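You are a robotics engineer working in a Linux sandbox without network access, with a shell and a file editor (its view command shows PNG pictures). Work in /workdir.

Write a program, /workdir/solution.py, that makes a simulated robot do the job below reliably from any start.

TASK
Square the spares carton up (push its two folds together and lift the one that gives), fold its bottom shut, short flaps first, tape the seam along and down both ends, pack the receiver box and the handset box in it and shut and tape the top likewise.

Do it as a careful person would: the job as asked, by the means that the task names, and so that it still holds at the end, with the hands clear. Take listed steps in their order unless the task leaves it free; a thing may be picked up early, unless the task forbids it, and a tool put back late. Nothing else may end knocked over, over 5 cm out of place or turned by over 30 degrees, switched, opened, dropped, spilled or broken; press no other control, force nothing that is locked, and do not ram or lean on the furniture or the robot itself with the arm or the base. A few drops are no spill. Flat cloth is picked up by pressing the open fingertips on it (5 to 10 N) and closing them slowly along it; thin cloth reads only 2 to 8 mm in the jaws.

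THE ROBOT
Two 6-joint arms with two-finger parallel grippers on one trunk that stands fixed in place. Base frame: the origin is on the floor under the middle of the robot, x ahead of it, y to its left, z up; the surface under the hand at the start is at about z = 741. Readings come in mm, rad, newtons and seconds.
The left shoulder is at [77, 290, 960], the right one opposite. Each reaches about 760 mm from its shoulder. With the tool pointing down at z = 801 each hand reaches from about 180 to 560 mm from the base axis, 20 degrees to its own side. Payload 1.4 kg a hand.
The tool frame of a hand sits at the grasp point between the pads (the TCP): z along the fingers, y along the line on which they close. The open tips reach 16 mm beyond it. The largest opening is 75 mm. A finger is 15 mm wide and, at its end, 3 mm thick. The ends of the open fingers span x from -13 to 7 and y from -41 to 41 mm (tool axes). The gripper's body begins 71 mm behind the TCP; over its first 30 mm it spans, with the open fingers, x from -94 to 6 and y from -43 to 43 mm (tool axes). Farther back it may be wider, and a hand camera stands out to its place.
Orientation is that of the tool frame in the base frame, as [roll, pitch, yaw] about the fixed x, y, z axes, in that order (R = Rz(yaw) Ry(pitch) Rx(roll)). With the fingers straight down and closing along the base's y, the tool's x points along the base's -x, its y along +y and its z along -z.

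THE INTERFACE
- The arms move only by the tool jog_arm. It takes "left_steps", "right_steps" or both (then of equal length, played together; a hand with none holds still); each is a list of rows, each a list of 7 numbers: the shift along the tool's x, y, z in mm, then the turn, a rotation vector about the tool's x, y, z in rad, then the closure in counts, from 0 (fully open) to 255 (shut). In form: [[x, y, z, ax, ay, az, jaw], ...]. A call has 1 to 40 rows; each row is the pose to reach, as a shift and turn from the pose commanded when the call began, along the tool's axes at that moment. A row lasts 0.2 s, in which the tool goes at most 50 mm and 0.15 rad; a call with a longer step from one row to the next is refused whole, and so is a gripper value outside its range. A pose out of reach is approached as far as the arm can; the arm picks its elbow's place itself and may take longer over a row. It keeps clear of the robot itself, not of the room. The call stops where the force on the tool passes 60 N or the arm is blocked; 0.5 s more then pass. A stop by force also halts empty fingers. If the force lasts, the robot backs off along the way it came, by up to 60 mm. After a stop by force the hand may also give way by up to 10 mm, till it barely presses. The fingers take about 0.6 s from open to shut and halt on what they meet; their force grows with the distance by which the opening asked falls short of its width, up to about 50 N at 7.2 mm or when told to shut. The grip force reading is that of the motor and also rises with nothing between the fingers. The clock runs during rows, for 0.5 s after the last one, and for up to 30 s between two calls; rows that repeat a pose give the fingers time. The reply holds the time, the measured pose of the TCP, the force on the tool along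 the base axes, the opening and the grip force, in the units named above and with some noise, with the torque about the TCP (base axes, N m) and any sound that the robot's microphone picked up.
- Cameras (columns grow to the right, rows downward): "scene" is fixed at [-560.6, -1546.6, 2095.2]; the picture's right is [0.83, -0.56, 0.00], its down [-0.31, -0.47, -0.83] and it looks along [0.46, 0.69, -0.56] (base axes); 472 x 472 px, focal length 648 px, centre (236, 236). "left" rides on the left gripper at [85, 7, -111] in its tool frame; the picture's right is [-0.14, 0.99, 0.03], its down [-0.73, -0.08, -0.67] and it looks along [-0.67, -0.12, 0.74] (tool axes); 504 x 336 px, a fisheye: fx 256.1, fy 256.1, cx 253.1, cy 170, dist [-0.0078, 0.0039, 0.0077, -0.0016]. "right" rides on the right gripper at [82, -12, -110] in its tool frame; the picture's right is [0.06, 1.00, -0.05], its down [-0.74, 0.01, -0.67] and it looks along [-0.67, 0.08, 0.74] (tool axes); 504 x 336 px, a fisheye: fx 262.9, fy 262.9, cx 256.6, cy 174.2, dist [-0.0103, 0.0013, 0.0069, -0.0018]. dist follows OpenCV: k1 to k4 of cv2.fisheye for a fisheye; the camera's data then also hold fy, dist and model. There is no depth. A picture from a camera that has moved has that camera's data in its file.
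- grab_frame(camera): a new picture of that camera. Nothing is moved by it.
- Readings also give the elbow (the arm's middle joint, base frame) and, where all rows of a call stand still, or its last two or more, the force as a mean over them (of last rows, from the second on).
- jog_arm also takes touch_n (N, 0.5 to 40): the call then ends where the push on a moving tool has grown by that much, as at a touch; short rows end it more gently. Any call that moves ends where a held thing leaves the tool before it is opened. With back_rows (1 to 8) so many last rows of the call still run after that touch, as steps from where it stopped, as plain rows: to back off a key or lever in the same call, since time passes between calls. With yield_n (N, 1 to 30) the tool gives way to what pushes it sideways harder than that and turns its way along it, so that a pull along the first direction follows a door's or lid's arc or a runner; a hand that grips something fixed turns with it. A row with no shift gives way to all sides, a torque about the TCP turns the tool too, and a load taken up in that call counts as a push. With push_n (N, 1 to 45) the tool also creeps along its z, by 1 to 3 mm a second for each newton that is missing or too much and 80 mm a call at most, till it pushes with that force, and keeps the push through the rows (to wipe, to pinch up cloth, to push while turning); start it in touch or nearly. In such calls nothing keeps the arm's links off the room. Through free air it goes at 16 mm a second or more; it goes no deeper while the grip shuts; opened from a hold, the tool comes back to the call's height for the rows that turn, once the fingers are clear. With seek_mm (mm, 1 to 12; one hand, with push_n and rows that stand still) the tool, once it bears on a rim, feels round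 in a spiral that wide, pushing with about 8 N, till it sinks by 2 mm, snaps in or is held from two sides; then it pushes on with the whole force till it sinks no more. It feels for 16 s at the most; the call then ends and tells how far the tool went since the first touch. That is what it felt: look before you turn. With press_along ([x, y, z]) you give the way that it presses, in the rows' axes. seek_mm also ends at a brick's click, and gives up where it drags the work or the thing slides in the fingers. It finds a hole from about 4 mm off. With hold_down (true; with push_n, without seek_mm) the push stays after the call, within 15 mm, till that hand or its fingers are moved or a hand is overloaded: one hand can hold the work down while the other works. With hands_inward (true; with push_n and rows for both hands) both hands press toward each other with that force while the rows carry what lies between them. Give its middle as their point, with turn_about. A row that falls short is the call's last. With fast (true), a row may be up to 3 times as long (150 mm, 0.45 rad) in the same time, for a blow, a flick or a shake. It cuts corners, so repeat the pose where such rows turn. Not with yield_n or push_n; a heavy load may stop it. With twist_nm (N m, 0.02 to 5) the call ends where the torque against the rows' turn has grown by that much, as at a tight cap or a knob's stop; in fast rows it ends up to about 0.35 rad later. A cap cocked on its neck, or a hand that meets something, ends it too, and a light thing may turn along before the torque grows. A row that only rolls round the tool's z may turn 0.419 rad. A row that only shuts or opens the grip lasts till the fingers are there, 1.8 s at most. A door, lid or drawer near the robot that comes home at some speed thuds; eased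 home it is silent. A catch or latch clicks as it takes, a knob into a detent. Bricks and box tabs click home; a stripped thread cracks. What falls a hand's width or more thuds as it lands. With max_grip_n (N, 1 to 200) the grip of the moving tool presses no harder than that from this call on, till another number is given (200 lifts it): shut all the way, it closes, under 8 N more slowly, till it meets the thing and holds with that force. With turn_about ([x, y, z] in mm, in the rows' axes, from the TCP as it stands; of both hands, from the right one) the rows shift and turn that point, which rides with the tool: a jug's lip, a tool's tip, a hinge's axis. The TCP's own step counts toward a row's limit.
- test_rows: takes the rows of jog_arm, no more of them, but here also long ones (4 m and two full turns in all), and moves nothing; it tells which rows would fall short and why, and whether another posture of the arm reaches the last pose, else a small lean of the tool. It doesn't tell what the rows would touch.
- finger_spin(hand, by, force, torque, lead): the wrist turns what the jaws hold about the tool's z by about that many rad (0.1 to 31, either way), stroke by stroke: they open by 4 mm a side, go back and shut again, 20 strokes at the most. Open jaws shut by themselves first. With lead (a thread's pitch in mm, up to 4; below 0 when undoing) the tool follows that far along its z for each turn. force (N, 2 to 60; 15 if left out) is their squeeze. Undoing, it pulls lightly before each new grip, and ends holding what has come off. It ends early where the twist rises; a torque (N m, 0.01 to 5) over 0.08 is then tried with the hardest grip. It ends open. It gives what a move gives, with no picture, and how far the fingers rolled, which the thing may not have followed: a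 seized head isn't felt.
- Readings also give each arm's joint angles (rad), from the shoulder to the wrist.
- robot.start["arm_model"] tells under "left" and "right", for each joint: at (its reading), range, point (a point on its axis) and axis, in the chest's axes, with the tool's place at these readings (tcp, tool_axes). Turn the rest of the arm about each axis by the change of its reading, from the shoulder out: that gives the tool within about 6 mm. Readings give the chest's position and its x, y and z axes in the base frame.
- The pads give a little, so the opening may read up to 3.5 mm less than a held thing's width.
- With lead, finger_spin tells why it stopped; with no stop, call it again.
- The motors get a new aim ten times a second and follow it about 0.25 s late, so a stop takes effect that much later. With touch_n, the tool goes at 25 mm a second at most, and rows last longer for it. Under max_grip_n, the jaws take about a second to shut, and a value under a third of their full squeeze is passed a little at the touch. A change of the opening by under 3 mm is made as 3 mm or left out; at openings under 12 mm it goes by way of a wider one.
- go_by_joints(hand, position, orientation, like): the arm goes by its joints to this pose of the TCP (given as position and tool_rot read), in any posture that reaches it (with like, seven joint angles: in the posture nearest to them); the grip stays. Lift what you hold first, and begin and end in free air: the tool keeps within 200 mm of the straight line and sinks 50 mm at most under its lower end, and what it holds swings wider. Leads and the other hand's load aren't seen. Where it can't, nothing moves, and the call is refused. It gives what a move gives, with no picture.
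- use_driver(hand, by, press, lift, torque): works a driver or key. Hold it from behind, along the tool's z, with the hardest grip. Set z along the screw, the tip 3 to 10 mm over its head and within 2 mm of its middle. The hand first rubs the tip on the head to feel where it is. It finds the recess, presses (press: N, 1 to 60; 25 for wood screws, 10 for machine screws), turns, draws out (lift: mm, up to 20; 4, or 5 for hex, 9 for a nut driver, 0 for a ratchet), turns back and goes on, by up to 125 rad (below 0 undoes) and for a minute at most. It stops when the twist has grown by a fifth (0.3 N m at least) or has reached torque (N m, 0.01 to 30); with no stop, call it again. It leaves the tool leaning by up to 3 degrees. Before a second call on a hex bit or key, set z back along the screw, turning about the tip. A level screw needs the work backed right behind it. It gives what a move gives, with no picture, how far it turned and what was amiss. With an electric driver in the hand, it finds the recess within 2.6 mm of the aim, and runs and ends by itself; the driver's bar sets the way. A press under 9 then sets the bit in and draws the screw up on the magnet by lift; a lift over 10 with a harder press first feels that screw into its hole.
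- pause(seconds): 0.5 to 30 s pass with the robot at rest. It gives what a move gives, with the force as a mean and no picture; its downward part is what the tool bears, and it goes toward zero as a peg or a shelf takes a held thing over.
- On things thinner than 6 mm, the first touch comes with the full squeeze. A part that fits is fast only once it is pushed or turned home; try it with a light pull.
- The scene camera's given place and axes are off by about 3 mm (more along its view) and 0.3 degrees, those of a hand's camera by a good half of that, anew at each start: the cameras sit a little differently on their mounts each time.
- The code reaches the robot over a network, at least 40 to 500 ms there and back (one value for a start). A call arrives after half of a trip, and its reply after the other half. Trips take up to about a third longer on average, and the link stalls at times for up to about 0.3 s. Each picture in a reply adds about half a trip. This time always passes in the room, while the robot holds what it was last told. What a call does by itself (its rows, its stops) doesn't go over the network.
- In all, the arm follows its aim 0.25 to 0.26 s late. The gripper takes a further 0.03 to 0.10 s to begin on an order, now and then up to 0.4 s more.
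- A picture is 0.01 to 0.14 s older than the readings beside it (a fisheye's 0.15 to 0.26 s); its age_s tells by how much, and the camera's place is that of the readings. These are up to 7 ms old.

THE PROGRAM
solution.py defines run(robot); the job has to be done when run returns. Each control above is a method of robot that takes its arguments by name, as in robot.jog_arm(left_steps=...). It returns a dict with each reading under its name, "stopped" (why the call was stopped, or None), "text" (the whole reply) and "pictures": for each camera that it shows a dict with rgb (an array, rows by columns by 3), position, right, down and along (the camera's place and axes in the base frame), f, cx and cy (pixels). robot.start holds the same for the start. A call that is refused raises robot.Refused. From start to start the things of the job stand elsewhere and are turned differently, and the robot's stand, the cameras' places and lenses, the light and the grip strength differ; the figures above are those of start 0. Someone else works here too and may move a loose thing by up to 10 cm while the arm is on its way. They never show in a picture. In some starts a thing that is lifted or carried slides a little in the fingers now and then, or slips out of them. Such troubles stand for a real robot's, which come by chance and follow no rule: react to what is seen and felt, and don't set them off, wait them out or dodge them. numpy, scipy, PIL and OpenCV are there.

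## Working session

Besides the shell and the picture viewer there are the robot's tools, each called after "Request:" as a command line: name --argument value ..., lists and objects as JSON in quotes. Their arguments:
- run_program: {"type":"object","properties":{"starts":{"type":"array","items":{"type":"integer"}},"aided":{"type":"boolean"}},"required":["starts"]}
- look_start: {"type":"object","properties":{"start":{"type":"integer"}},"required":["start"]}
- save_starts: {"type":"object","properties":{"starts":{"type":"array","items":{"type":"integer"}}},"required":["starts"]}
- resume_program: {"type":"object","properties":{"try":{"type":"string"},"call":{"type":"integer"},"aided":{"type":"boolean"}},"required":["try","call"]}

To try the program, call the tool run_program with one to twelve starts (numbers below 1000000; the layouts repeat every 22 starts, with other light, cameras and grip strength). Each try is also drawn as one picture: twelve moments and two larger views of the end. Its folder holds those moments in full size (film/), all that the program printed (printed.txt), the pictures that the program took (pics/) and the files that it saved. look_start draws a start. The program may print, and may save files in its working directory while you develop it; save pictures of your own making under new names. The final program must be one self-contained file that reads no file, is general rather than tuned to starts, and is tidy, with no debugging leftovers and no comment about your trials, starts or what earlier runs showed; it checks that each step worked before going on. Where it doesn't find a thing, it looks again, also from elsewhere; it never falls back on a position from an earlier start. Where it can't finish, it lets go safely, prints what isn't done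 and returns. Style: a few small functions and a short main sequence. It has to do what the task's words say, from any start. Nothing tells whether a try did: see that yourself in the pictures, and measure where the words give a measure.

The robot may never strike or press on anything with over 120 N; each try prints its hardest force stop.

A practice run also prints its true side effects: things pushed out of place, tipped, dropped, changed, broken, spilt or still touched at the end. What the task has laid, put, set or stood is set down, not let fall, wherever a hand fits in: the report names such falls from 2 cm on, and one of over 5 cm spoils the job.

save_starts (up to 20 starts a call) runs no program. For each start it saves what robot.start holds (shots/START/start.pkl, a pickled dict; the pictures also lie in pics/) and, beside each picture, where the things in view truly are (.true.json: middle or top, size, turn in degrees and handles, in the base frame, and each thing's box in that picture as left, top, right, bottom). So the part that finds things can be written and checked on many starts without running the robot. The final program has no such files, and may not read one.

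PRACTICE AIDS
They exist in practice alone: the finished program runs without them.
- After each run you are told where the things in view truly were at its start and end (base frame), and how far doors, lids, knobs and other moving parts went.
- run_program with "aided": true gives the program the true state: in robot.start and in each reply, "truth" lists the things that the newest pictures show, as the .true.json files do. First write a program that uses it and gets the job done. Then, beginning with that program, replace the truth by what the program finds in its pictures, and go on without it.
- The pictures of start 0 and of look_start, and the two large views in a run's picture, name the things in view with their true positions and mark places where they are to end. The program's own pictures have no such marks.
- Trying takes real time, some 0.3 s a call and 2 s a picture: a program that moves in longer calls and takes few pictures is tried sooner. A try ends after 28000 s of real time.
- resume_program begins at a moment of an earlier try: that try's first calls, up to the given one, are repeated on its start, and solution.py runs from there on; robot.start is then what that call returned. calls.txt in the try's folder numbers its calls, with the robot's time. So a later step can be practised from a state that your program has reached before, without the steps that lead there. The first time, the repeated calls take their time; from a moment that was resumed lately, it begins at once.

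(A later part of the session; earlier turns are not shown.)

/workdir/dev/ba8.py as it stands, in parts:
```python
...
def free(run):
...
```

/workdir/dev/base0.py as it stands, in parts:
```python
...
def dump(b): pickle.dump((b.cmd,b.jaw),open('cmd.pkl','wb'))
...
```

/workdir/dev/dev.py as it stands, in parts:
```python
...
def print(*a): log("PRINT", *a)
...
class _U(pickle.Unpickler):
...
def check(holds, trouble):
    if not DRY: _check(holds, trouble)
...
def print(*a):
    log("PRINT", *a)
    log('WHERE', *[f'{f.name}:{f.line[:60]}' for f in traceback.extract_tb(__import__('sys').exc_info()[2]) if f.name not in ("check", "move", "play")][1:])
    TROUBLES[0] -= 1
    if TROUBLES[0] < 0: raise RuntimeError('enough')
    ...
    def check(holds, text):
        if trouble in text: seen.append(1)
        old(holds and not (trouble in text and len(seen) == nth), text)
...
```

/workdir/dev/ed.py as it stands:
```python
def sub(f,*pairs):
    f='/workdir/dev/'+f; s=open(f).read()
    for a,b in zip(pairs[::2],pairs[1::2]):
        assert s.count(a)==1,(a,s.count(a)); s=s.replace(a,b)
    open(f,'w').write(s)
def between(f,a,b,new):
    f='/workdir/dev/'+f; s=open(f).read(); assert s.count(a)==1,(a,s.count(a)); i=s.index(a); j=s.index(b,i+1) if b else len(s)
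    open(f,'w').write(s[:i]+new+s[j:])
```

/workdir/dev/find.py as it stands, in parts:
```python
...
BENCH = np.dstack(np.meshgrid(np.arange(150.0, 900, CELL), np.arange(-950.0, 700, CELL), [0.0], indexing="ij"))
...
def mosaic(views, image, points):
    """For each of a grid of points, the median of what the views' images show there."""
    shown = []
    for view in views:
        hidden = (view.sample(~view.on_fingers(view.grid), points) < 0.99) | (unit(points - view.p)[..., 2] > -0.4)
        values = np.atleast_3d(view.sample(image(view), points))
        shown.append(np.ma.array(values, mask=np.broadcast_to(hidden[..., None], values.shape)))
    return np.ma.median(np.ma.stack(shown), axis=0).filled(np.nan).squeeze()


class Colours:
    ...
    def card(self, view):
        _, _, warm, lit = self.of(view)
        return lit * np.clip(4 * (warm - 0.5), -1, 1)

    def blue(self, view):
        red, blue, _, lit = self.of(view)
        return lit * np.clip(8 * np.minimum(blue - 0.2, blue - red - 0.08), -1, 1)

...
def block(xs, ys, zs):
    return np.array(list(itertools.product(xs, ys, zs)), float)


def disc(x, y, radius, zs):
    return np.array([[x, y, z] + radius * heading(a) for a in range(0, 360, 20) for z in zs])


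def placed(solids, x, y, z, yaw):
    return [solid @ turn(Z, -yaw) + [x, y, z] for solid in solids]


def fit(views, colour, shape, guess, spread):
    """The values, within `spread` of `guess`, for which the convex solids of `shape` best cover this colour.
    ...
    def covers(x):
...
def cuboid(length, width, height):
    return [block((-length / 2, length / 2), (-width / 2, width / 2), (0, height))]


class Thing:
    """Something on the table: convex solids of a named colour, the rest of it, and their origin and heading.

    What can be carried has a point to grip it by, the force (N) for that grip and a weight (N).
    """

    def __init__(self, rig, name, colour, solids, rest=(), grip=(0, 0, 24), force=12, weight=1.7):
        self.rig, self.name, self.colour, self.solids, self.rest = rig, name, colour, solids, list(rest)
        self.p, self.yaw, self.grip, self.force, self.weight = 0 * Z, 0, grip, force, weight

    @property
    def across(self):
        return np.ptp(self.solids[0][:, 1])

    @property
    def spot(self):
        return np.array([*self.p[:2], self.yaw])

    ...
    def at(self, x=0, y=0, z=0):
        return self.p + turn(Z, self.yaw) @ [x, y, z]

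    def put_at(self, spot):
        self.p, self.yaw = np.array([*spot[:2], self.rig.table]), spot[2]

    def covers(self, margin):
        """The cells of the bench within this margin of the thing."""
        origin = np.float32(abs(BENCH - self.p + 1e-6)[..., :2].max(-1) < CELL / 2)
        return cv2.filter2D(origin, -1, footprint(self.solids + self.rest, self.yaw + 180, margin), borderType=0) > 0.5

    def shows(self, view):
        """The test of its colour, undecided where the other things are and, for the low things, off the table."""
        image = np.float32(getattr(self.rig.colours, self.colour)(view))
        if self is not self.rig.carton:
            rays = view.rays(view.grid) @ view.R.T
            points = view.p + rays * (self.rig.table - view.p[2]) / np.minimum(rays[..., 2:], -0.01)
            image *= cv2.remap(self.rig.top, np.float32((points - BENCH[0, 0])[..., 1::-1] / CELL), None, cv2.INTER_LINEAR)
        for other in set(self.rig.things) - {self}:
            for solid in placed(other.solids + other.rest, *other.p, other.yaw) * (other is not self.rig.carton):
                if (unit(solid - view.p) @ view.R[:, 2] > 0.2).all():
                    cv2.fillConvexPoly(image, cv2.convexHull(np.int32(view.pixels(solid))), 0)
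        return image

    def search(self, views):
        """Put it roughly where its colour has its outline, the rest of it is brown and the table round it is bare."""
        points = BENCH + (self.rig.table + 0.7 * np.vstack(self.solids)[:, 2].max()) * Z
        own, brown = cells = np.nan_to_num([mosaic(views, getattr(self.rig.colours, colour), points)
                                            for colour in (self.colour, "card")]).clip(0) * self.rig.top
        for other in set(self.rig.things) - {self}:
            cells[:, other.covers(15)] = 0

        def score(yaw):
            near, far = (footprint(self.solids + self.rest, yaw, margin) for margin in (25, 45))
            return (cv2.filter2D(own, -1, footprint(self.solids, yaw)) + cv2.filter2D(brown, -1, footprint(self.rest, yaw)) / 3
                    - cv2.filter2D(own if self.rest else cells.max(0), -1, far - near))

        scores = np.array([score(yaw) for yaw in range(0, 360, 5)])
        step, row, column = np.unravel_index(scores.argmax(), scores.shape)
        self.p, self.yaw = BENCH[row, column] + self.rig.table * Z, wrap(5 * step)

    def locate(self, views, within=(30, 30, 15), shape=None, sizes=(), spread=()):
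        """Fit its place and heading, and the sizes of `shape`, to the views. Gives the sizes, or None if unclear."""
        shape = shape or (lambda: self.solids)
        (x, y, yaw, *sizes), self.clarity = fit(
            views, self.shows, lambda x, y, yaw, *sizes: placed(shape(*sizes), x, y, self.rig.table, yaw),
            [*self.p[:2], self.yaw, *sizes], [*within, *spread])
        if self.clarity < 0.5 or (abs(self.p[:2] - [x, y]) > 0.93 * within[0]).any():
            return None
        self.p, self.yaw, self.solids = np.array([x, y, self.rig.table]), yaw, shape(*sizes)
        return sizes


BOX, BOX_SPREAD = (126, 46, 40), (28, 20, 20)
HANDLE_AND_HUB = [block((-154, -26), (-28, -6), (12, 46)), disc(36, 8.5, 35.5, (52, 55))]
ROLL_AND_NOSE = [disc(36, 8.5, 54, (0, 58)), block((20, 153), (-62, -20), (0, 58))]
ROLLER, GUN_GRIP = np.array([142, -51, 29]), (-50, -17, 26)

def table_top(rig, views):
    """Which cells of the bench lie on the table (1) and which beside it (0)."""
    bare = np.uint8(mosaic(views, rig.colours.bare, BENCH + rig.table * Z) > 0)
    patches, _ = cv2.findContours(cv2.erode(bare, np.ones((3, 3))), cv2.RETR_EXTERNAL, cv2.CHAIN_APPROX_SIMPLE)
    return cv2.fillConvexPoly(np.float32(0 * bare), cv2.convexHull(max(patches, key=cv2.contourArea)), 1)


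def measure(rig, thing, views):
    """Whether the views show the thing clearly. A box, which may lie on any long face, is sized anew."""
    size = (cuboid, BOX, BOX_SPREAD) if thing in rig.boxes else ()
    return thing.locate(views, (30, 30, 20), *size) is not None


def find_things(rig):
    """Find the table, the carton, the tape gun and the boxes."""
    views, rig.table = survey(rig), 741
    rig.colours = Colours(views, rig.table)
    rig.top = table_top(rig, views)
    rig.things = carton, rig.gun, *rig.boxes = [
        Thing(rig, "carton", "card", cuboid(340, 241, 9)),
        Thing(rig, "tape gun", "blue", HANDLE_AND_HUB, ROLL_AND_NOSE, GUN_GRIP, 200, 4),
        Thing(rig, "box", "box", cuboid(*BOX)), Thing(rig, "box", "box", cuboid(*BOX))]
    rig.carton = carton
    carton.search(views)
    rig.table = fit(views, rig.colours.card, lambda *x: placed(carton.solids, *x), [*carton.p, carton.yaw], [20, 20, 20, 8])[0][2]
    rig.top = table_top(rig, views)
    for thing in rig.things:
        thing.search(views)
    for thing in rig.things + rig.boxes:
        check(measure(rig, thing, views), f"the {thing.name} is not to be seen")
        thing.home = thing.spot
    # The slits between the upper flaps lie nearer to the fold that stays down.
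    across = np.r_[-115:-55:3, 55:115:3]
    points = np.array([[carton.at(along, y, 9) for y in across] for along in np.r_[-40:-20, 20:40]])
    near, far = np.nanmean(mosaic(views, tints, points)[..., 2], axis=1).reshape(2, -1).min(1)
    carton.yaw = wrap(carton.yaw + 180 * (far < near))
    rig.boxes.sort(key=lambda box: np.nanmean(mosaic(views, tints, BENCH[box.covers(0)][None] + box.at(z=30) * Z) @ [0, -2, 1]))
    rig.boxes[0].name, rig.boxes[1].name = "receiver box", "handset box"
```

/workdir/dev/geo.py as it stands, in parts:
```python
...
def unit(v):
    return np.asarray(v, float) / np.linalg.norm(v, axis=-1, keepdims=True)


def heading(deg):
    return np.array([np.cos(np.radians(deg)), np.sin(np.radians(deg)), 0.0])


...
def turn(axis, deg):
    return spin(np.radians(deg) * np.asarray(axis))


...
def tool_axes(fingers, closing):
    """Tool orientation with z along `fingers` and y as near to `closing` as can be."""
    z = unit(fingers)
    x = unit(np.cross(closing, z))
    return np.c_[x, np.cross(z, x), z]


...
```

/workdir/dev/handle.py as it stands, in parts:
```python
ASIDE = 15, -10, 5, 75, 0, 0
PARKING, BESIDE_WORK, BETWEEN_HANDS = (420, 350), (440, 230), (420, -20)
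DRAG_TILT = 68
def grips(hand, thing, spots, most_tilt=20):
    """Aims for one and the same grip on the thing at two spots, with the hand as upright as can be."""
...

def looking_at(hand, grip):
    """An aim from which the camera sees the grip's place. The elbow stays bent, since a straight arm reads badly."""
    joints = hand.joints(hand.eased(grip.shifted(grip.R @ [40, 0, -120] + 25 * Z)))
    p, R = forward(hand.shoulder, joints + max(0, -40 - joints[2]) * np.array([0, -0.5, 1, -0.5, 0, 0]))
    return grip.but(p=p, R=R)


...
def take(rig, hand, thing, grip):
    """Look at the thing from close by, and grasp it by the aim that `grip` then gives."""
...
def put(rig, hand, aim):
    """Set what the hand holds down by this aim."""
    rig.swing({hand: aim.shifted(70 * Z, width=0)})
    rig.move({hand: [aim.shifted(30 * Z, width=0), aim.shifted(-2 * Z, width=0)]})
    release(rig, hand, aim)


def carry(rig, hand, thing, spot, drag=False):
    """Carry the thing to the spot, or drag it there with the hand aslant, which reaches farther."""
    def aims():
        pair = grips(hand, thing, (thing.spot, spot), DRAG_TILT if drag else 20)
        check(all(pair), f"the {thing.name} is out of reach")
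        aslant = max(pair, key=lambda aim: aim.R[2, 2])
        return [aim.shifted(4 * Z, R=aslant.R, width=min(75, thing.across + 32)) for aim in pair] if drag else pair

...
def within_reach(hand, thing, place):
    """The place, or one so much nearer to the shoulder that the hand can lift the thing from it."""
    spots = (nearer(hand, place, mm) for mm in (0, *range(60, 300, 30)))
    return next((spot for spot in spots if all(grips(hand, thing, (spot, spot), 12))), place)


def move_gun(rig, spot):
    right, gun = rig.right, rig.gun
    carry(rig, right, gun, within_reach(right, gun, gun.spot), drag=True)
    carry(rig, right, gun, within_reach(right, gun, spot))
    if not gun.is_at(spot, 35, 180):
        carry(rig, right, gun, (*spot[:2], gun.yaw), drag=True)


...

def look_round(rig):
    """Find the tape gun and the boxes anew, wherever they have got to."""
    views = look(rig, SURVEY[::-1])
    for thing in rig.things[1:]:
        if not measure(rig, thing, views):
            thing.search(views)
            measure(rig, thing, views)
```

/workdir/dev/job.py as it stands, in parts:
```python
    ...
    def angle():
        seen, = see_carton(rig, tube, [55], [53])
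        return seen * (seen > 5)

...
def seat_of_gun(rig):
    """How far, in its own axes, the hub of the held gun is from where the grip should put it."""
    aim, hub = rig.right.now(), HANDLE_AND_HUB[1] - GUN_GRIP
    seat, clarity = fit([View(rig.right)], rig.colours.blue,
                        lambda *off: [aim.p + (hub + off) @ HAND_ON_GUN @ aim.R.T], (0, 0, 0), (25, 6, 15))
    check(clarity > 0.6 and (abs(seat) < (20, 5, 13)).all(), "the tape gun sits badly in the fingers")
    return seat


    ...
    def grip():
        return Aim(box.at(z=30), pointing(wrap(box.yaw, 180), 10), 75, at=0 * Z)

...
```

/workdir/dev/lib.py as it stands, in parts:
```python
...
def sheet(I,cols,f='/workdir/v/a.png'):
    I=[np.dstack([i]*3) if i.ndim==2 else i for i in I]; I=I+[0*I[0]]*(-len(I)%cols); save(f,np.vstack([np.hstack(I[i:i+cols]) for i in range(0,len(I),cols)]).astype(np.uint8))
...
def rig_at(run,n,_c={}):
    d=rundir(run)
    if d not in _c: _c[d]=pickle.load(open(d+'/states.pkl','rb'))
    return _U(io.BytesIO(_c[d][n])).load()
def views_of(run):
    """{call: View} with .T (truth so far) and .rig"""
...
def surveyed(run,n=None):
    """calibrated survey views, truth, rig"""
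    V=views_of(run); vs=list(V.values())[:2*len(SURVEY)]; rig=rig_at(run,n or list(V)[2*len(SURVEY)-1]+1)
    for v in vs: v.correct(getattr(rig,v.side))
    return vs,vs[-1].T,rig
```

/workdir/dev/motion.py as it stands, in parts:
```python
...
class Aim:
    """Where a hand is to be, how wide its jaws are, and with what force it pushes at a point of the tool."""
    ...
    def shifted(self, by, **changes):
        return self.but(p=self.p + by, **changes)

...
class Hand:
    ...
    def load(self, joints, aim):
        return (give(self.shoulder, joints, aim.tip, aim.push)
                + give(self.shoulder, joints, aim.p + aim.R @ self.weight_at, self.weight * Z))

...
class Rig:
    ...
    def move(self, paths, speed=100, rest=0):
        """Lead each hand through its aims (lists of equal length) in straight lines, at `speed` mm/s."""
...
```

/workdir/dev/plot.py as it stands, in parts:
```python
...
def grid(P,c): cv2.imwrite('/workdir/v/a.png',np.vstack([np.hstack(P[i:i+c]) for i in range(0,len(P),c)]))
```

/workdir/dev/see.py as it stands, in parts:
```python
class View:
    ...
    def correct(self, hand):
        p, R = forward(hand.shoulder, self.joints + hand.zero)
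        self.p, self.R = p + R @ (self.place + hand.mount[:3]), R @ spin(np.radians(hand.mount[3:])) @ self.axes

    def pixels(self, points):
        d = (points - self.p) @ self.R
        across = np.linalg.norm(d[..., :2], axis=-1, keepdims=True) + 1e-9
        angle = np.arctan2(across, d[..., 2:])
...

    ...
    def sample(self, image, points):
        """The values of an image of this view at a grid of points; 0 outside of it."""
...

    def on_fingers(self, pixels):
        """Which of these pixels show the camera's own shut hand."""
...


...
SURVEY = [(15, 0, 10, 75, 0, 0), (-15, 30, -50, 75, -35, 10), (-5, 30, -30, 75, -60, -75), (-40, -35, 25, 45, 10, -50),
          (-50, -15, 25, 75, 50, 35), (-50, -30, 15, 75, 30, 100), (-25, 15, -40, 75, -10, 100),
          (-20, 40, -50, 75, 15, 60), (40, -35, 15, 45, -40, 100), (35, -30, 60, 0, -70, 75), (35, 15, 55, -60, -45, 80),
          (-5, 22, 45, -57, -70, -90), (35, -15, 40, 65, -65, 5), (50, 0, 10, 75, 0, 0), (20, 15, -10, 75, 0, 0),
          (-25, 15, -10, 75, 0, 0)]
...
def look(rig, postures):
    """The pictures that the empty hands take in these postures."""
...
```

```bash
cd /workdir/dev; mkdir -p bak1; cp $(cat PARTS) bak1/; python3 - <<'E'
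from ed import *
sub('find.py',
'''    """For each of a grid of points, the median of what the views' images show there."""
    shown = []
    for view in views:
        hidden = (view.sample(~view.on_fingers(view.grid), points) < 0.99) | (unit(points - view.p)[..., 2] > -0.4)
        values = np.atleast_3d(view.sample(image(view), points))
''','''    """For each of a grid of points, the median of what the views' images show there, if anything."""
    shown = []
    for view in views:
        values = np.atleast_3d(view.sample(image(view), points))
        hidden = (view.sample(~view.on_fingers(view.grid), points) < 0.99) | (unit(points - view.p)[..., 2] > -0.4)
        hidden |= ~values.any(-1)
''',
'''    """Something on the table: convex solids of a named colour, the rest of it, and their origin and heading.

    What can be carried has a point to grip it by, the force (N) for that grip and a weight (N).
    """

    def __init__(self, rig, name, colour, solids, rest=(), grip=(0, 0, 24), force=12, weight=1.7):
        self.rig, self.name, self.colour, self.solids, self.rest = rig, name, colour, solids, list(rest)
        self.p, self.yaw, self.grip, self.force, self.weight = 0 * Z, 0, grip, force, weight
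''','''    """Something on the table: convex solids of a named colour, the rest of it, and their origin and heading.

    What can be carried has a point to grip it by, the force for that grip and a weight.
    """

    def __init__(self, rig, name, colour, solids, force=12, weight=1.7):
        self.rig, self.name, self.colour, self.solids, self.rest = rig, name, colour, solids, []
        self.p, self.yaw, self.clarity, self.grip, self.force, self.weight = 0 * Z, 0, 0, 24 * Z, force, weight
''',
'''            for solid in placed(other.solids + other.rest, *other.p, other.yaw) * (other is not self.rig.carton):
                if (unit(solid - view.p) @ view.R[:, 2] > 0.2).all():
''','''            for solid in placed(other.solids + other.rest, *other.p, other.yaw):
                if solid[:, 2].max() > self.rig.table + 20 and (unit(solid - view.p) @ view.R[:, 2] > 0.2).all():
''',
'''        """Put it roughly where its colour has its outline, the rest of it is brown and the table round it is bare."""
        points = BENCH + (self.rig.table + 0.7 * np.vstack(self.solids)[:, 2].max()) * Z
        own, brown = cells = np.nan_to_num([mosaic(views, getattr(self.rig.colours, colour), points)
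                                            for colour in (self.colour, "card")]).clip(0) * self.rig.top
        for other in set(self.rig.things) - {self}:
            cells[:, other.covers(15)] = 0
''','''        """Put it roughly where its colour has its outline and the rest of it is brown."""
        points = BENCH + (self.rig.table + 0.7 * np.vstack(self.solids)[:, 2].max()) * Z
        cells = np.nan_to_num([mosaic(views, image, points) for image in (self.shows, self.rig.colours.card)])
        for other in set(self.rig.things) - {self}:
            cells[:, other.covers(5)] = 0
        own, brown = cells.clip(0) * self.rig.free
''',
"cv2.filter2D(own if self.rest else cells.max(0), -1, far - near)","cv2.filter2D(own, -1, far - near)",
'''        (x, y, yaw, *sizes), self.clarity = fit(
            views, self.shows, lambda x, y, yaw, *sizes: placed(shape(*sizes), x, y, self.rig.table, yaw),
            [*self.p[:2], self.yaw, *sizes], [*within, *spread])
        if self.clarity < 0.5 or (abs(self.p[:2] - [x, y]) > 0.93 * within[0]).any():
            return None
        self.p, self.yaw, self.solids = np.array([x, y, self.rig.table]), yaw, shape(*sizes)
        return sizes
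''','''        spot = self.spot
        for _ in range(3):
            found, self.clarity = fit(views, self.shows, lambda *x: placed(shape(*x[3:]), *x[:2], self.rig.table, x[2]),
                                      [*spot, *sizes], [*within, *spread])
            if self.clarity < 0.5:
                break
            if (abs(found[:3] - spot) < 0.93 * np.array(within)).all():
                self.solids = shape(*found[3:])
                self.put_at(found)
                return list(found[3:])
            spot = found[:3]
        return None
''',
'''HANDLE_AND_HUB = [block((-154, -26), (-28, -6), (12, 46)), disc(36, 8.5, 35.5, (52, 55))]
''','''HANDLE, HUB = block((-154, -26), (-28, -6), (12, 46)), disc(36, 8.5, 35.5, (52, 55))
''',
'''

def table_top(rig, views):
    """Which cells of the bench lie on the table (1) and which beside it (0)."""
    bare = np.uint8(mosaic(views, rig.colours.bare, BENCH + rig.table * Z) > 0)
    patches, _ = cv2.findContours(cv2.erode(bare, np.ones((3, 3))), cv2.RETR_EXTERNAL, cv2.CHAIN_APPROX_SIMPLE)
    return cv2.fillConvexPoly(np.float32(0 * bare), cv2.convexHull(max(patches, key=cv2.contourArea)), 1)
''','''GUN_RESTS = {roll: turn(Y, -nose_up) @ turn(X, roll) for roll, nose_up in ((0, 0), (-180, 0), (-90, 21), (90, 7))}


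class Gun(Thing):
    def __init__(self, rig):
        super().__init__(rig, "tape gun", "blue", [], force=200, weight=4)
        self.lay(0)

    def lay(self, roll):
        """Take it to rest rolled about its handle by this angle. A hub faces up unless it stands on edge."""
        hubs = {0: [HUB], -180: [HUB - 49 * Z]}.get(roll, [])
        parts = [(solid - GUN_GRIP) @ GUN_RESTS[roll].T for solid in (*ROLL_AND_NOSE, HANDLE, *hubs)]
        self.roll, self.grip = roll, np.array([*GUN_GRIP[:2], -np.vstack(parts)[:, 2].min()])
        self.rest, self.solids = placed(parts[:2], *self.grip, 0), placed(parts[2:], *self.grip, 0)


def table_top(rig, views):
    """Which cells of the bench lie on the table (1, else 0), and which of them are bare all round."""
    bare = np.uint8(mosaic(views, rig.colours.bare, BENCH + rig.table * Z) > 0)
    patches, _ = cv2.findContours(cv2.erode(bare, np.ones((3, 3))), cv2.RETR_EXTERNAL, cv2.CHAIN_APPROX_SIMPLE)
    top = cv2.fillConvexPoly(np.float32(0 * bare), cv2.convexHull(max(patches, key=cv2.contourArea)), 1)
    return top, cv2.erode(bare, np.ones((9, 9))) > 0
''',
'''    rig.top = table_top(rig, views)
    rig.things = carton, rig.gun, *rig.boxes = [
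        Thing(rig, "carton", "card", cuboid(340, 241, 9)),
        Thing(rig, "tape gun", "blue", HANDLE_AND_HUB, ROLL_AND_NOSE, GUN_GRIP, 200, 4),
        Thing(rig, "box", "box", cuboid(*BOX)), Thing(rig, "box", "box", cuboid(*BOX))]
''','''    rig.top = rig.free = table_top(rig, views)[0]
    rig.things = carton, rig.gun, *rig.boxes = [Thing(rig, "carton", "card", cuboid(340, 241, 9)), Gun(rig),
                                                *(Thing(rig, "box", "box", cuboid(*BOX)) for _ in range(2))]
''',
'''    rig.top = table_top(rig, views)
    for thing in rig.things:
''','''    rig.top, bare = table_top(rig, views)
    for thing in rig.things:
''',
'''        thing.home = thing.spot
''','''        thing.home = thing.spot
        bare |= thing.covers(90)
    rig.free = rig.top * bare
''')
sub('job.py',"HANDLE_AND_HUB[1] - GUN_GRIP","HUB - GUN_GRIP")
sub('handle.py',
'''def move_gun(rig, spot):
    right, gun = rig.right, rig.gun
    carry(rig, right, gun, within_reach(right, gun, gun.spot), drag=True)
''','''def roll_gun(rig):
    """Give a gun that rests on a wrong side a quarter turn: take it from above and set it down with the hand aslant."""
    right, gun = rig.right, rig.gun
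    way = -np.sign(gun.roll)
    carry(rig, right, gun, within_reach(right, gun, gun.spot), drag=True)
    take(rig, right, gun, lambda: reachable_grips(right, gun, gun.spot)[0])
    rig.move({right: right.aim.shifted(120 * Z)})
    on_gun = (turn(Z, gun.yaw) @ GUN_RESTS[gun.roll]).T @ right.taken_at.R
    gun.lay(gun.roll + 90 * way)
    gun.put_at((*ROLLING_PLACE, 150 + 90 * way))
    gun.p -= (gun.at(*gun.grip) - gun.p) * (X + Y)
    R = turn(Z, gun.yaw) @ turn(X, -15 * way) @ GUN_RESTS[gun.roll] @ on_gun
    put(rig, right, Aim(gun.at(*gun.grip) + 14 * Z, R, 64, at=0 * Z))
    look_round(rig)


def move_gun(rig, spot):
    right, gun = rig.right, rig.gun
    for _ in range(3):
        if gun.roll:
            roll_gun(rig)
    check(not gun.roll, "the tape gun rests on a wrong side")
    carry(rig, right, gun, within_reach(right, gun, gun.spot), drag=True)
''',
'''def looking_at(hand, grip):''','''def reachable_grips(hand, thing, spot, most_tilt=20):
    pair = grips(hand, thing, (thing.spot, spot), most_tilt)
    check(all(pair), f"the {thing.name} is out of reach")
    return pair


def looking_at(hand, grip):''',
'''        pair = grips(hand, thing, (thing.spot, spot), DRAG_TILT if drag else 20)
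        check(all(pair), f"the {thing.name} is out of reach")
''','''        pair = reachable_grips(hand, thing, spot, DRAG_TILT if drag else 20)
''',
"PARKING, BESIDE_WORK, BETWEEN_HANDS = (420, 350), (440, 230), (420, -20)","PARKING, BESIDE_WORK, BETWEEN_HANDS, ROLLING_PLACE = (420, 350), (440, 230), (420, -20), (530, -480)",
'''def look_round(rig):
    """Find the tape gun and the boxes anew, wherever they have got to."""
    views = look(rig, SURVEY[::-1])
    for thing in rig.things[1:]:
        if not measure(rig, thing, views):
            thing.search(views)
            measure(rig, thing, views)
''','''def find_gun(rig, views):
    """Find the gun, and the side on which it rests."""
    gun, fits = rig.gun, []
    for roll in GUN_RESTS:
        gun.lay(roll)
        gun.search(views)
        if measure(rig, gun, views) and gun.clarity > 0.85 and len(gun.solids) > 1:
            return
        fits.append((gun.clarity + 0.15 * len(gun.solids), roll, *gun.spot))
    _, roll, *spot = max(fits)
    gun.lay(roll)
    gun.put_at(spot)


def look_round(rig):
    """Find the tape gun and the boxes anew, wherever they have got to."""
    views = look(rig, SURVEY[::-1])
    find_gun(rig, views)
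    for box in rig.things[2:]:
        if not measure(rig, box, views):
            box.search(views)
            measure(rig, box, views)
''')
E
cat > t41.py <<'E'
"""look_round offline: first survey through find_things, then the views of a later look_round"""
exec(open('/workdir/dev/lib.py').read())
from multiprocessing import Pool
def f(a):
  global survey
  s,first=a.split(':'); V=views_of(s); N=list(V); views,T,rig=surveyed(s); survey=lambda r:views; rig.things=[]; find_things(rig)
  later=[k for k in N if k>int(first)][:32]; old=rig_at(s,later[-1]); vs=[V[k] for k in later]; T=vs[-1].T; o=[a]
  for t,u in zip([rig.carton,rig.gun,*rig.boxes],[old.carton,old.gun,*old.boxes]):
    t.p,t.yaw,t.solids=u.p,u.yaw,u.solids
    if u not in old.things: rig.things.remove(t)
  gun=rig.gun; g=T['blue tape gun']; o+=[g['centre'],g['yaw'],g['tilt']]
  for roll in GUN_RESTS:
    gun.lay(roll); gun.search(vs); s0=gun.spot; ok=measure(rig,gun,vs); o+=['\n   ',roll,s0,ok,gun.spot,round(gun.clarity,2)]
  find_gun(rig,vs); o+=['=>',gun.roll]
  for b in rig.things[2:]:
    b.search(vs); o+=['\n   ',b.name,T[b.name]['centre'],b.spot,measure(rig,b,vs),b.spot,np.ptp(b.solids[0],axis=0),round(b.clarity,2)]
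  print(*o,flush=True)
  im=np.nan_to_num(mosaic(vs,lambda v:v.rgb,BENCH+(rig.table+30)*Z))*(0.4+0.6*rig.free[...,None]); return cv2.resize(im,None,fx=1.5,fy=1.5)
sheet(Pool(2,maxtasksperchild=1).map(f,sys.argv[1:],chunksize=1),2)
E
timeout 570 python3 t41.py 098_start93:443 098_start103:412 097_start89:586 100_start113:333 097_start95:72 100_start109:128
```

```text
098_start93:443 [734.0, -285.0, 765.0] 89.0 175 
    0 [ 680. -280.   90.] False [ 680. -280.   90.] 0.5 
    -180 [ 680. -285.   90.] True [ 719.2 -279.8   75.7] 0.52 
    -90 [ 670. -280.   95.] True [ 650.5 -305.9  119.1] 0.78 
    90 [ 675. -285.   95.] True [ 678.3 -286.7   96.3] 0.82 => 90
098_start103:412 [515.0, -585.0, 781.0] 48.0 90 
    0 [ 540. -595.   15.] True [ 528.2 -590.4   25.8] 0.55 
    -180 [ 520. -570.   35.] True [ 501.5 -571.3   45.8] 0.67 
    -90 [ 520. -580.   25.] True [ 456.7 -559.5   72.6] 0.85 
    90 [ 550. -595.   15.] True [ 480.8 -567.1   53.1] 0.81 => -90
100_start113:333 [490.0, -549.0, 773.0] 50.0 0 
    0 [ 475. -550.   40.] True [ 472.44541363 -547.36416871   49.48131646] 0.98 
    -180 [ 445. -535.   65.] True [ 437.87622322 -533.87928557   69.92661136] 0.79 
    -90 [ 460. -540.   50.] True [ 439.73836445 -537.06319277   70.39310703] 0.84 
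    90 [ 455. -540.   55.] True [ 456.11911362 -538.26017008   57.61046015] 0.87 => 0 
    handset box [546.0, 146.0, 759.0] [555. 150. 170.] True [550.31499048 148.68728623 178.81623777] [135.00183952  51.84996106  31.46694983] 0.93
097_start95:72 [584.0, -572.0, 768.0] 43.0 0 
    0 [ 580. -570.   40.] True [ 582.71641485 -571.19209222   43.29098354] 0.98 
    -180 [ 560. -555.   55.] True [ 549.85610733 -555.35385387   64.04227456] 0.82 
    -90 [ 560. -555.   50.] True [ 545.70993874 -556.19552115   67.22456419] 0.87 
    90 [ 555. -560.   55.] True [ 564.59755475 -558.57086318   53.86574122] 0.95 => 0 
    receiver box [423.0, 349.0, 757.0] [425. 350. 175.] True [422.23415218 350.63425983 179.12810949] [112.29232286  54.13755024  38.92699309] 0.99 
    handset box [652.0, 114.0, 754.0] [650. 115. 145.] True [661.86331034 109.24606096 152.43044176] [153.97473866  50.39612865  35.06476284] 0.7
100_start109:128 [494.0, -542.0, 773.0] 48.0 0 
    0 [ 480. -545.   40.] True [ 476.88769469 -542.30080886   47.20949595] 0.96 
    -180 [ 445. -530.   65.] True [ 443.17562689 -529.10087859   68.88083368] 0.75 
    -90 [ 465. -535.   50.] True [ 447.29900785 -531.86465618   67.46163402] 0.81 
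    90 [ 475. -540.   45.] True [ 461.43000696 -533.82515257   55.89616172] 0.9 => 0 
    handset box [403.0, 432.0, 759.0] [420. 440.   0.] True [ 4.17855274e+02  4.39259468e+02 -1.85294476e-01] [134.63653624  52.68263888  35.12564997] 0.98 
    receiver box [409.0, 346.0, 762.0] [420. 355.   0.] True [ 4.20336759e+02  3.53004949e+02 -1.01527753e-01] [112.2380546   55.6634657   41.02404888] 0.98
```

View /workdir/v/a.png

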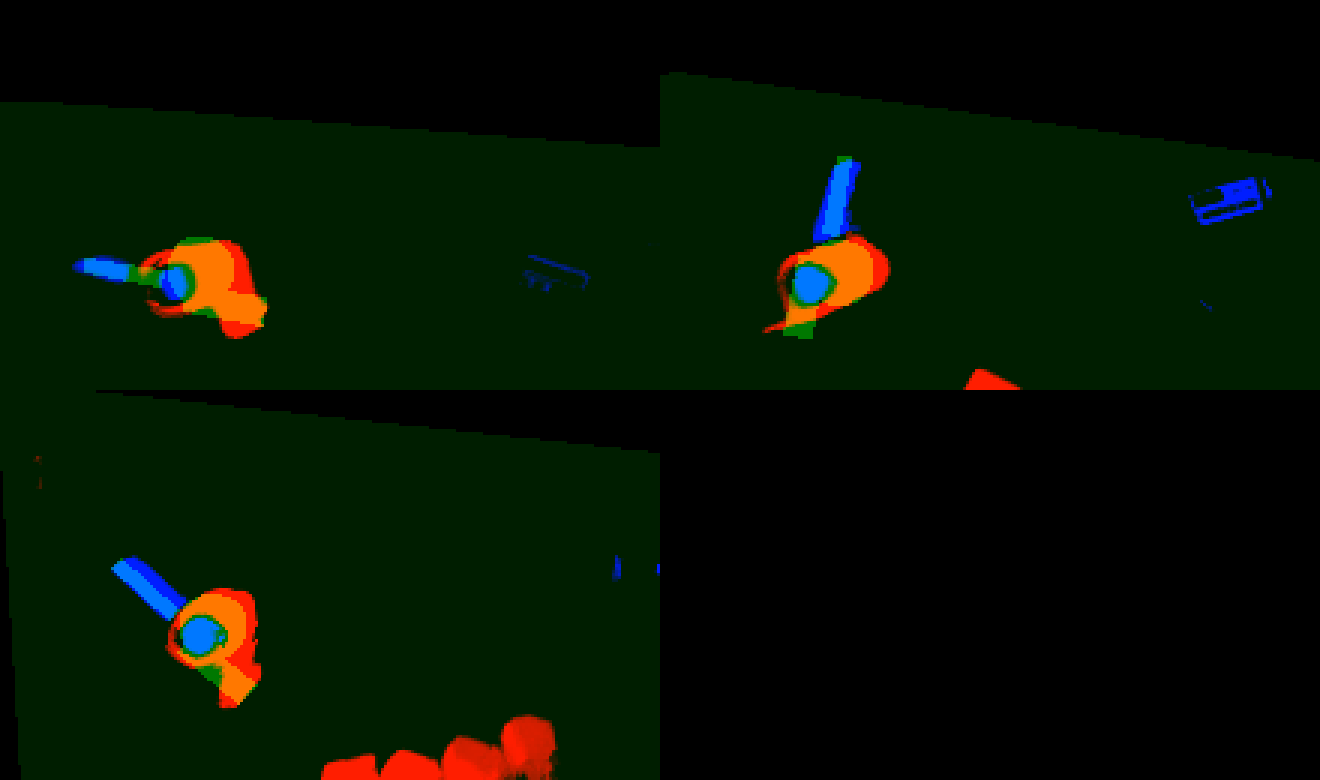

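```bash
cd /workdir/dev; pkill -f t41.py
cat > t42.py <<'E'
"""cache of look_round views"""
exec(open('/workdir/dev/lib.py').read())
s,first=sys.argv[1].split(':'); V=views_of(s); later=[k for k in V if k>int(first)][:32]; old=rig_at(s,later[-1]); vs=[V[k] for k in later]
views=list(V.values())[:32]; rig=rig_at(s,list(V)[31]+1)
for v in views: v.correct(getattr(rig,v.side))
del V; survey=lambda r:views; rig.things=[]; find_things(rig)
for t,u in zip([rig.carton,rig.gun,*rig.boxes],[old.carton,old.gun,*old.boxes]):
    t.p,t.yaw,t.solids=u.p,u.yaw,u.solids
    if u not in old.things: rig.things.remove(t)
for v in vs: v.rig=None; v.grid=vs[0].grid
pickle.dump((rig,vs),open(f'/workdir/v/{s}.pk','wb'))
E
for a in 098_start93:443 098_start103:412 097_start89:586 100_start109:128; do timeout 140 python3 t42.py $a; done
cat > t43.py <<'E'
exec(open('/workdir/dev/lib.py').read())
I=[]
for s in ('098_start93','097_start89','098_start103','100_start109'):
    rig,vs=pickle.load(open(f'/workdir/v/{s}.pk','rb')); g=vs[-1].T['blue tape gun']; print(g); c=np.array(g['centre'])
    W=sorted([v for v in vs if (abs(v.pixels(c)-v.centre)<0.9*v.centre).all()],key=lambda v:np.linalg.norm(v.p-c))
    for v in (W*4)[:4]:
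        d=np.linalg.norm(v.p-c); grid=np.dstack([*(np.indices((240,320))[::-1]-[[[160]],[[120]]])*1.2,np.full((240,320),d)])
        I.append(v.sample(v.rgb,v.p+grid@tool_axes(c-v.p,-Z).T))
sheet(I,4)
E
python3 t43.py
```

```text
{'name': 'blue tape gun', 'centre': [734.0, -285.0, 765.0], 'size': [307.0, 125.0, 58.0], 'yaw': 89.0, 'tilt': 175, 'foot_top_z': [723.0, 808.0], 'handles': [[715.0, -378.0, 759.0]]}
{'name': 'blue tape gun', 'centre': [744.0, -337.0, 776.0], 'size': [307.0, 125.0, 58.0], 'yaw': 101.0, 'tilt': 174, 'foot_top_z': [734.0, 818.0], 'handles': [[745.0, -432.0, 770.0]]}
{'name': 'blue tape gun', 'centre': [515.0, -585.0, 781.0], 'size': [307.0, 125.0, 58.0], 'yaw': 48.0, 'tilt': 90, 'foot_top_z': [701.0, 860.0], 'handles': [[454.0, -653.0, 753.0]]}
{'name': 'blue tape gun', 'centre': [494.0, -542.0, 773.0], 'size': [307.0, 125.0, 58.0], 'yaw': 48.0, 'tilt': 0, 'foot_top_z': [744.0, 802.0], 'handles': [[445.0, -623.0, 773.0]]}
```

View /workdir/v/a.png

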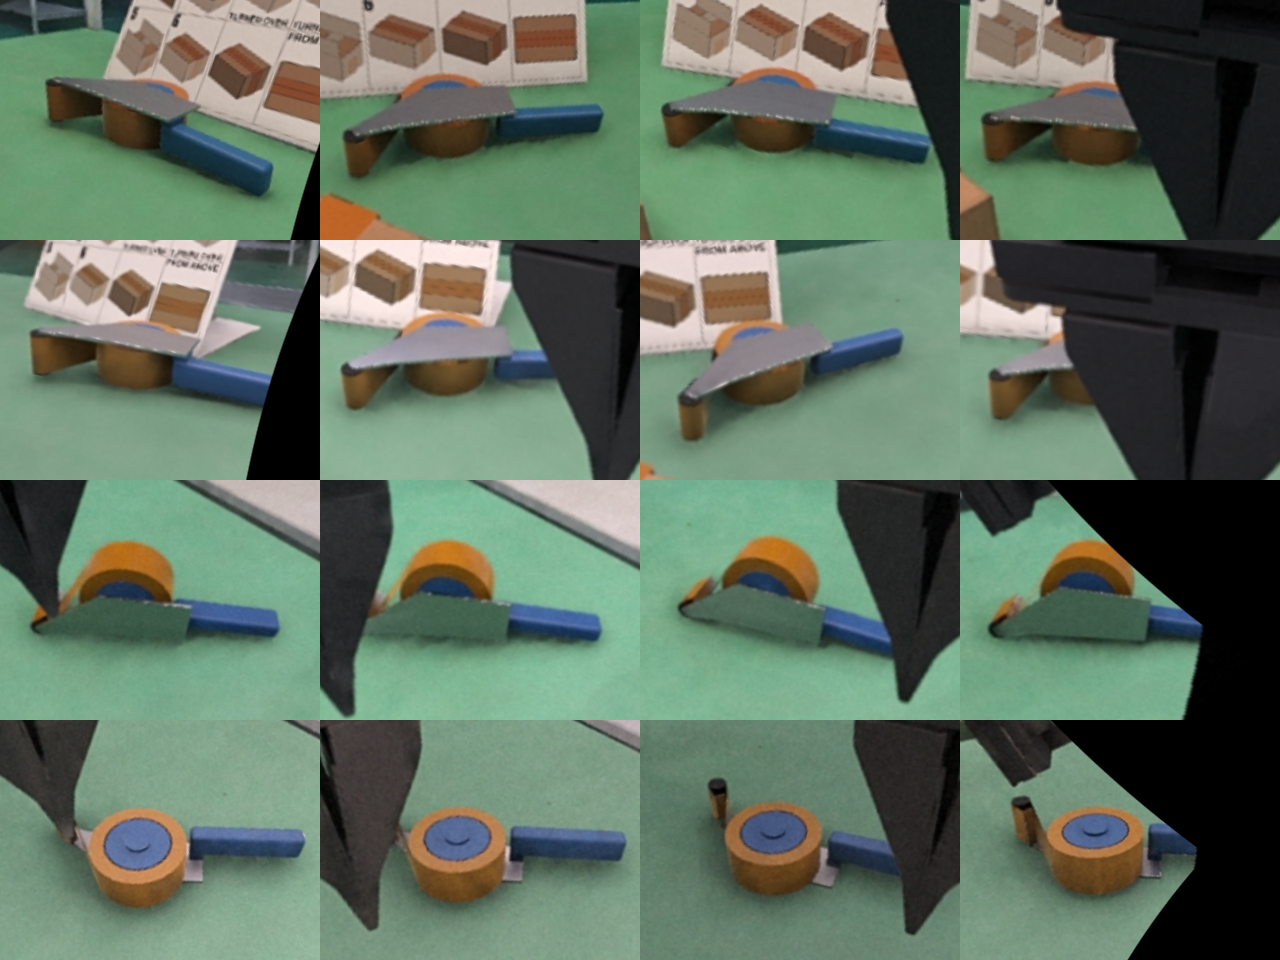

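```bash
cd /workdir/dev; python3 - <<'E'
from ed import *
sub('find.py','''        """Take it to rest rolled about its handle by this angle. A hub faces up unless it stands on edge."""
        hubs = {0: [HUB], -180: [HUB - 49 * Z]}.get(roll, [])
        parts = [(solid - GUN_GRIP) @ GUN_RESTS[roll].T for solid in (*ROLL_AND_NOSE, HANDLE, *hubs)]
''','''        """Take it to rest rolled about its handle by this angle. Only unrolled does it show its whole hub."""
        parts = [(solid - GUN_GRIP) @ GUN_RESTS[roll].T for solid in ROLL_AND_NOSE + ([HANDLE] if roll else [HANDLE, HUB])]
''',"(-180, 0)","(-180, 4)")
E
cat > t44.py <<'E'
exec(open('/workdir/dev/lib.py').read())
from multiprocessing import Pool
def f(s):
    rig,vs=pickle.load(open(f'/workdir/v/{s}.pk','rb')); g=vs[-1].T['blue tape gun']; gun=rig.gun; o=[s,g['handles'],g['yaw'],g['tilt']]
    for roll in GUN_RESTS:
        t0=time.time(); gun.lay(roll); gun.search(vs); ok=measure(rig,gun,vs)
        c=[fit(vs,lambda v:np.maximum(rig.colours.blue(v),rig.colours.card(v)),lambda *x:placed(S,*x),[*gun.p,gun.yaw],sp)[1] for S,sp in (([gun.rest[0]],[1]*4),([gun.solids[0],gun.rest[0]],[1]*4),([gun.solids[0],gun.rest[0]],[25,25,1,20]))]
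        o+=['\n   ',roll,ok,(gun.at(*gun.grip)-44*heading(gun.yaw)).round(),round(gun.yaw),round(gun.clarity,2),*np.round(c,2),round(time.time()-t0)]
    print(*o,flush=True)
Pool(2,maxtasksperchild=1).map(f,sys.argv[1:],chunksize=1)
E
timeout 500 python3 t44.py 098_start93 097_start89 098_start103 100_start109
```

```text
098_start93 [[715.0, -378.0, 759.0]] 89.0 175 
    0 False [ 697. -374.  761.] 90 0.5 0.12 0.31 0.27 9 
    -180 True [ 717. -376.  765.] 92 0.83 0.43 0.6 0.65 8 
    -90 True [ 711. -380.  783.] 119 0.78 0.07 0.35 0.35 9 
    90 True [ 705. -378.  771.] 96 0.82 0.16 0.42 0.44 8
097_start89 [[745.0, -432.0, 770.0]] 101.0 174 
    0 False [ 733. -428.  773.] 110 0.44 0.16 0.36 0.35 9 
    -180 True [ 750. -427.  777.] 106 0.89 0.41 0.59 0.61 9 
    -90 True [ 740. -424.  795.] 129 0.79 0.03 0.28 0.28 9 
    90 True [ 737. -426.  783.] 113 0.88 0.15 0.4 0.52 8
100_start109 [[445.0, -623.0, 773.0]] 48.0 0 
    0 True [ 426. -623.  768.] 47 0.96 0.83 0.88 0.88 9 
    -180 True [ 428. -627.  772.] 52 0.89 0.02 0.3 0.63 8 
    -90 True [ 427. -625.  790.] 67 0.81 0.45 0.58 0.56 9 
    90 True [ 423. -621.  778.] 56 0.9 0.06 0.3 0.32 8
098_start103 [[454.0, -653.0, 753.0]] 48.0 90 
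    0 True [ 451. -647.  759.] 26 0.55 0.14 0.25 0.34 9 
    -180 True [ 446. -658.  762.] 49 0.82 0.05 0.3 0.47 9 
    -90 True [ 445. -654.  780.] 73 0.85 -0.02 0.19 0.18 9 
    90 True [ 438. -652.  769.] 53 0.81 0.18 0.38 0.37 9
```

```bash
cd /workdir/dev; python3 - <<'E'
from ed import *
sub('find.py','''GUN_RESTS = {roll: turn(Y, -nose_up) @ turn(X, roll) for roll, nose_up in ((0, 0), (-180, 4), (-90, 21), (90, 7))}
''','''# For each roll about the handle in which the gun can rest: how far its nose points up, and the height of the grip.
GUN_RESTS = {0: (0, 26), 90: (7, 23), -90: (21, 47), -180: (4, 28)}
''')
between('find.py','        parts = [(solid - GUN_GRIP) @ GUN_RESTS','def table_top','''        nose_up, height = GUN_RESTS[roll]
        self.roll, self.R, self.grip = roll, turn(Y, -nose_up) @ turn(X, roll), np.array([*GUN_GRIP[:2], height])
        self.solids, self.rest = ([(solid - GUN_GRIP) @ self.R.T + self.grip for solid in solids]
                                  for solids in ([HANDLE] if roll else [HANDLE, HUB], ROLL_AND_NOSE))


''')
sub('handle.py',"(turn(Z, gun.yaw) @ GUN_RESTS[gun.roll]).T","(turn(Z, gun.yaw) @ gun.R).T","@ GUN_RESTS[gun.roll] @ on_gun","@ gun.R @ on_gun")
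E
sed -n '/^GUN_RESTS/,/^def measure/p' find.py; timeout 500 python3 t44.py 098_start93 097_start89 098_start103 100_start109
```

```text
GUN_RESTS = {0: (0, 26), 90: (7, 23), -90: (21, 47), -180: (4, 28)}


class Gun(Thing):
    def __init__(self, rig):
        super().__init__(rig, "tape gun", "blue", [], force=200, weight=4)
        self.lay(0)

    def lay(self, roll):
        """Take it to rest rolled about its handle by this angle. Only unrolled does it show its whole hub."""
        nose_up, height = GUN_RESTS[roll]
        self.roll, self.R, self.grip = roll, turn(Y, -nose_up) @ turn(X, roll), np.array([*GUN_GRIP[:2], height])
        self.solids, self.rest = ([(solid - GUN_GRIP) @ self.R.T + self.grip for solid in solids]
                                  for solids in ([HANDLE] if roll else [HANDLE, HUB], ROLL_AND_NOSE))


def table_top(rig, views):
    """Which cells of the bench lie on the table (1, else 0), and which of them are bare all round."""
    bare = np.uint8(mosaic(views, rig.colours.bare, BENCH + rig.table * Z) > 0)
    patches, _ = cv2.findContours(cv2.erode(bare, np.ones((3, 3))), cv2.RETR_EXTERNAL, cv2.CHAIN_APPROX_SIMPLE)
    top = cv2.fillConvexPoly(np.float32(0 * bare), cv2.convexHull(max(patches, key=cv2.contourArea)), 1)
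    return top, cv2.erode(bare, np.ones((9, 9))) > 0


def measure(rig, thing, views):
097_start89 [[745.0, -432.0, 770.0]] 101.0 174 
    0 False [ 733. -428.  773.] 110 0.44 0.16 0.36 0.35 9 
    90 True [ 756. -426.  770.] 112 0.92 0.21 0.48 0.56 8 
    -90 True [ 741. -424.  794.] 128 0.79 0.03 0.27 0.29 8 
    -180 True [ 752. -427.  775.] 104 0.9 0.45 0.62 0.63 8
098_start93 [[715.0, -378.0, 759.0]] 89.0 175 
    0 False [ 697. -374.  761.] 90 0.5 0.12 0.31 0.27 9 
    90 True [ 723. -376.  758.] 97 0.86 0.22 0.43 0.49 8 
    -90 True [ 711. -380.  782.] 119 0.79 0.07 0.36 0.35 9 
    -180 True [ 720. -376.  763.] 91 0.83 0.5 0.64 0.66 8
098_start103 [[454.0, -653.0, 753.0]] 48.0 90 
    0 True [ 451. -647.  759.] 26 0.55 0.14 0.25 0.34 9 
    90 True [ 450. -659.  756.] 52 0.85 0.18 0.38 0.5 10 
    -90 True [ 446. -655.  780.] 71 0.86 -0.02 0.19 0.2 10 
    -180 True [ 449. -659.  761.] 49 0.82 0.06 0.3 0.46 8
100_start109 [[445.0, -623.0, 773.0]] 48.0 0 
    0 True [ 426. -623.  768.] 47 0.96 0.83 0.88 0.88 9 
    90 True [ 430. -631.  765.] 55 0.83 0.01 0.27 0.39 9 
    -90 True [ 427. -625.  789.] 67 0.81 0.45 0.58 0.56 9 
    -180 True [ 429. -628.  770.] 51 0.88 0.01 0.3 0.61 8
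```

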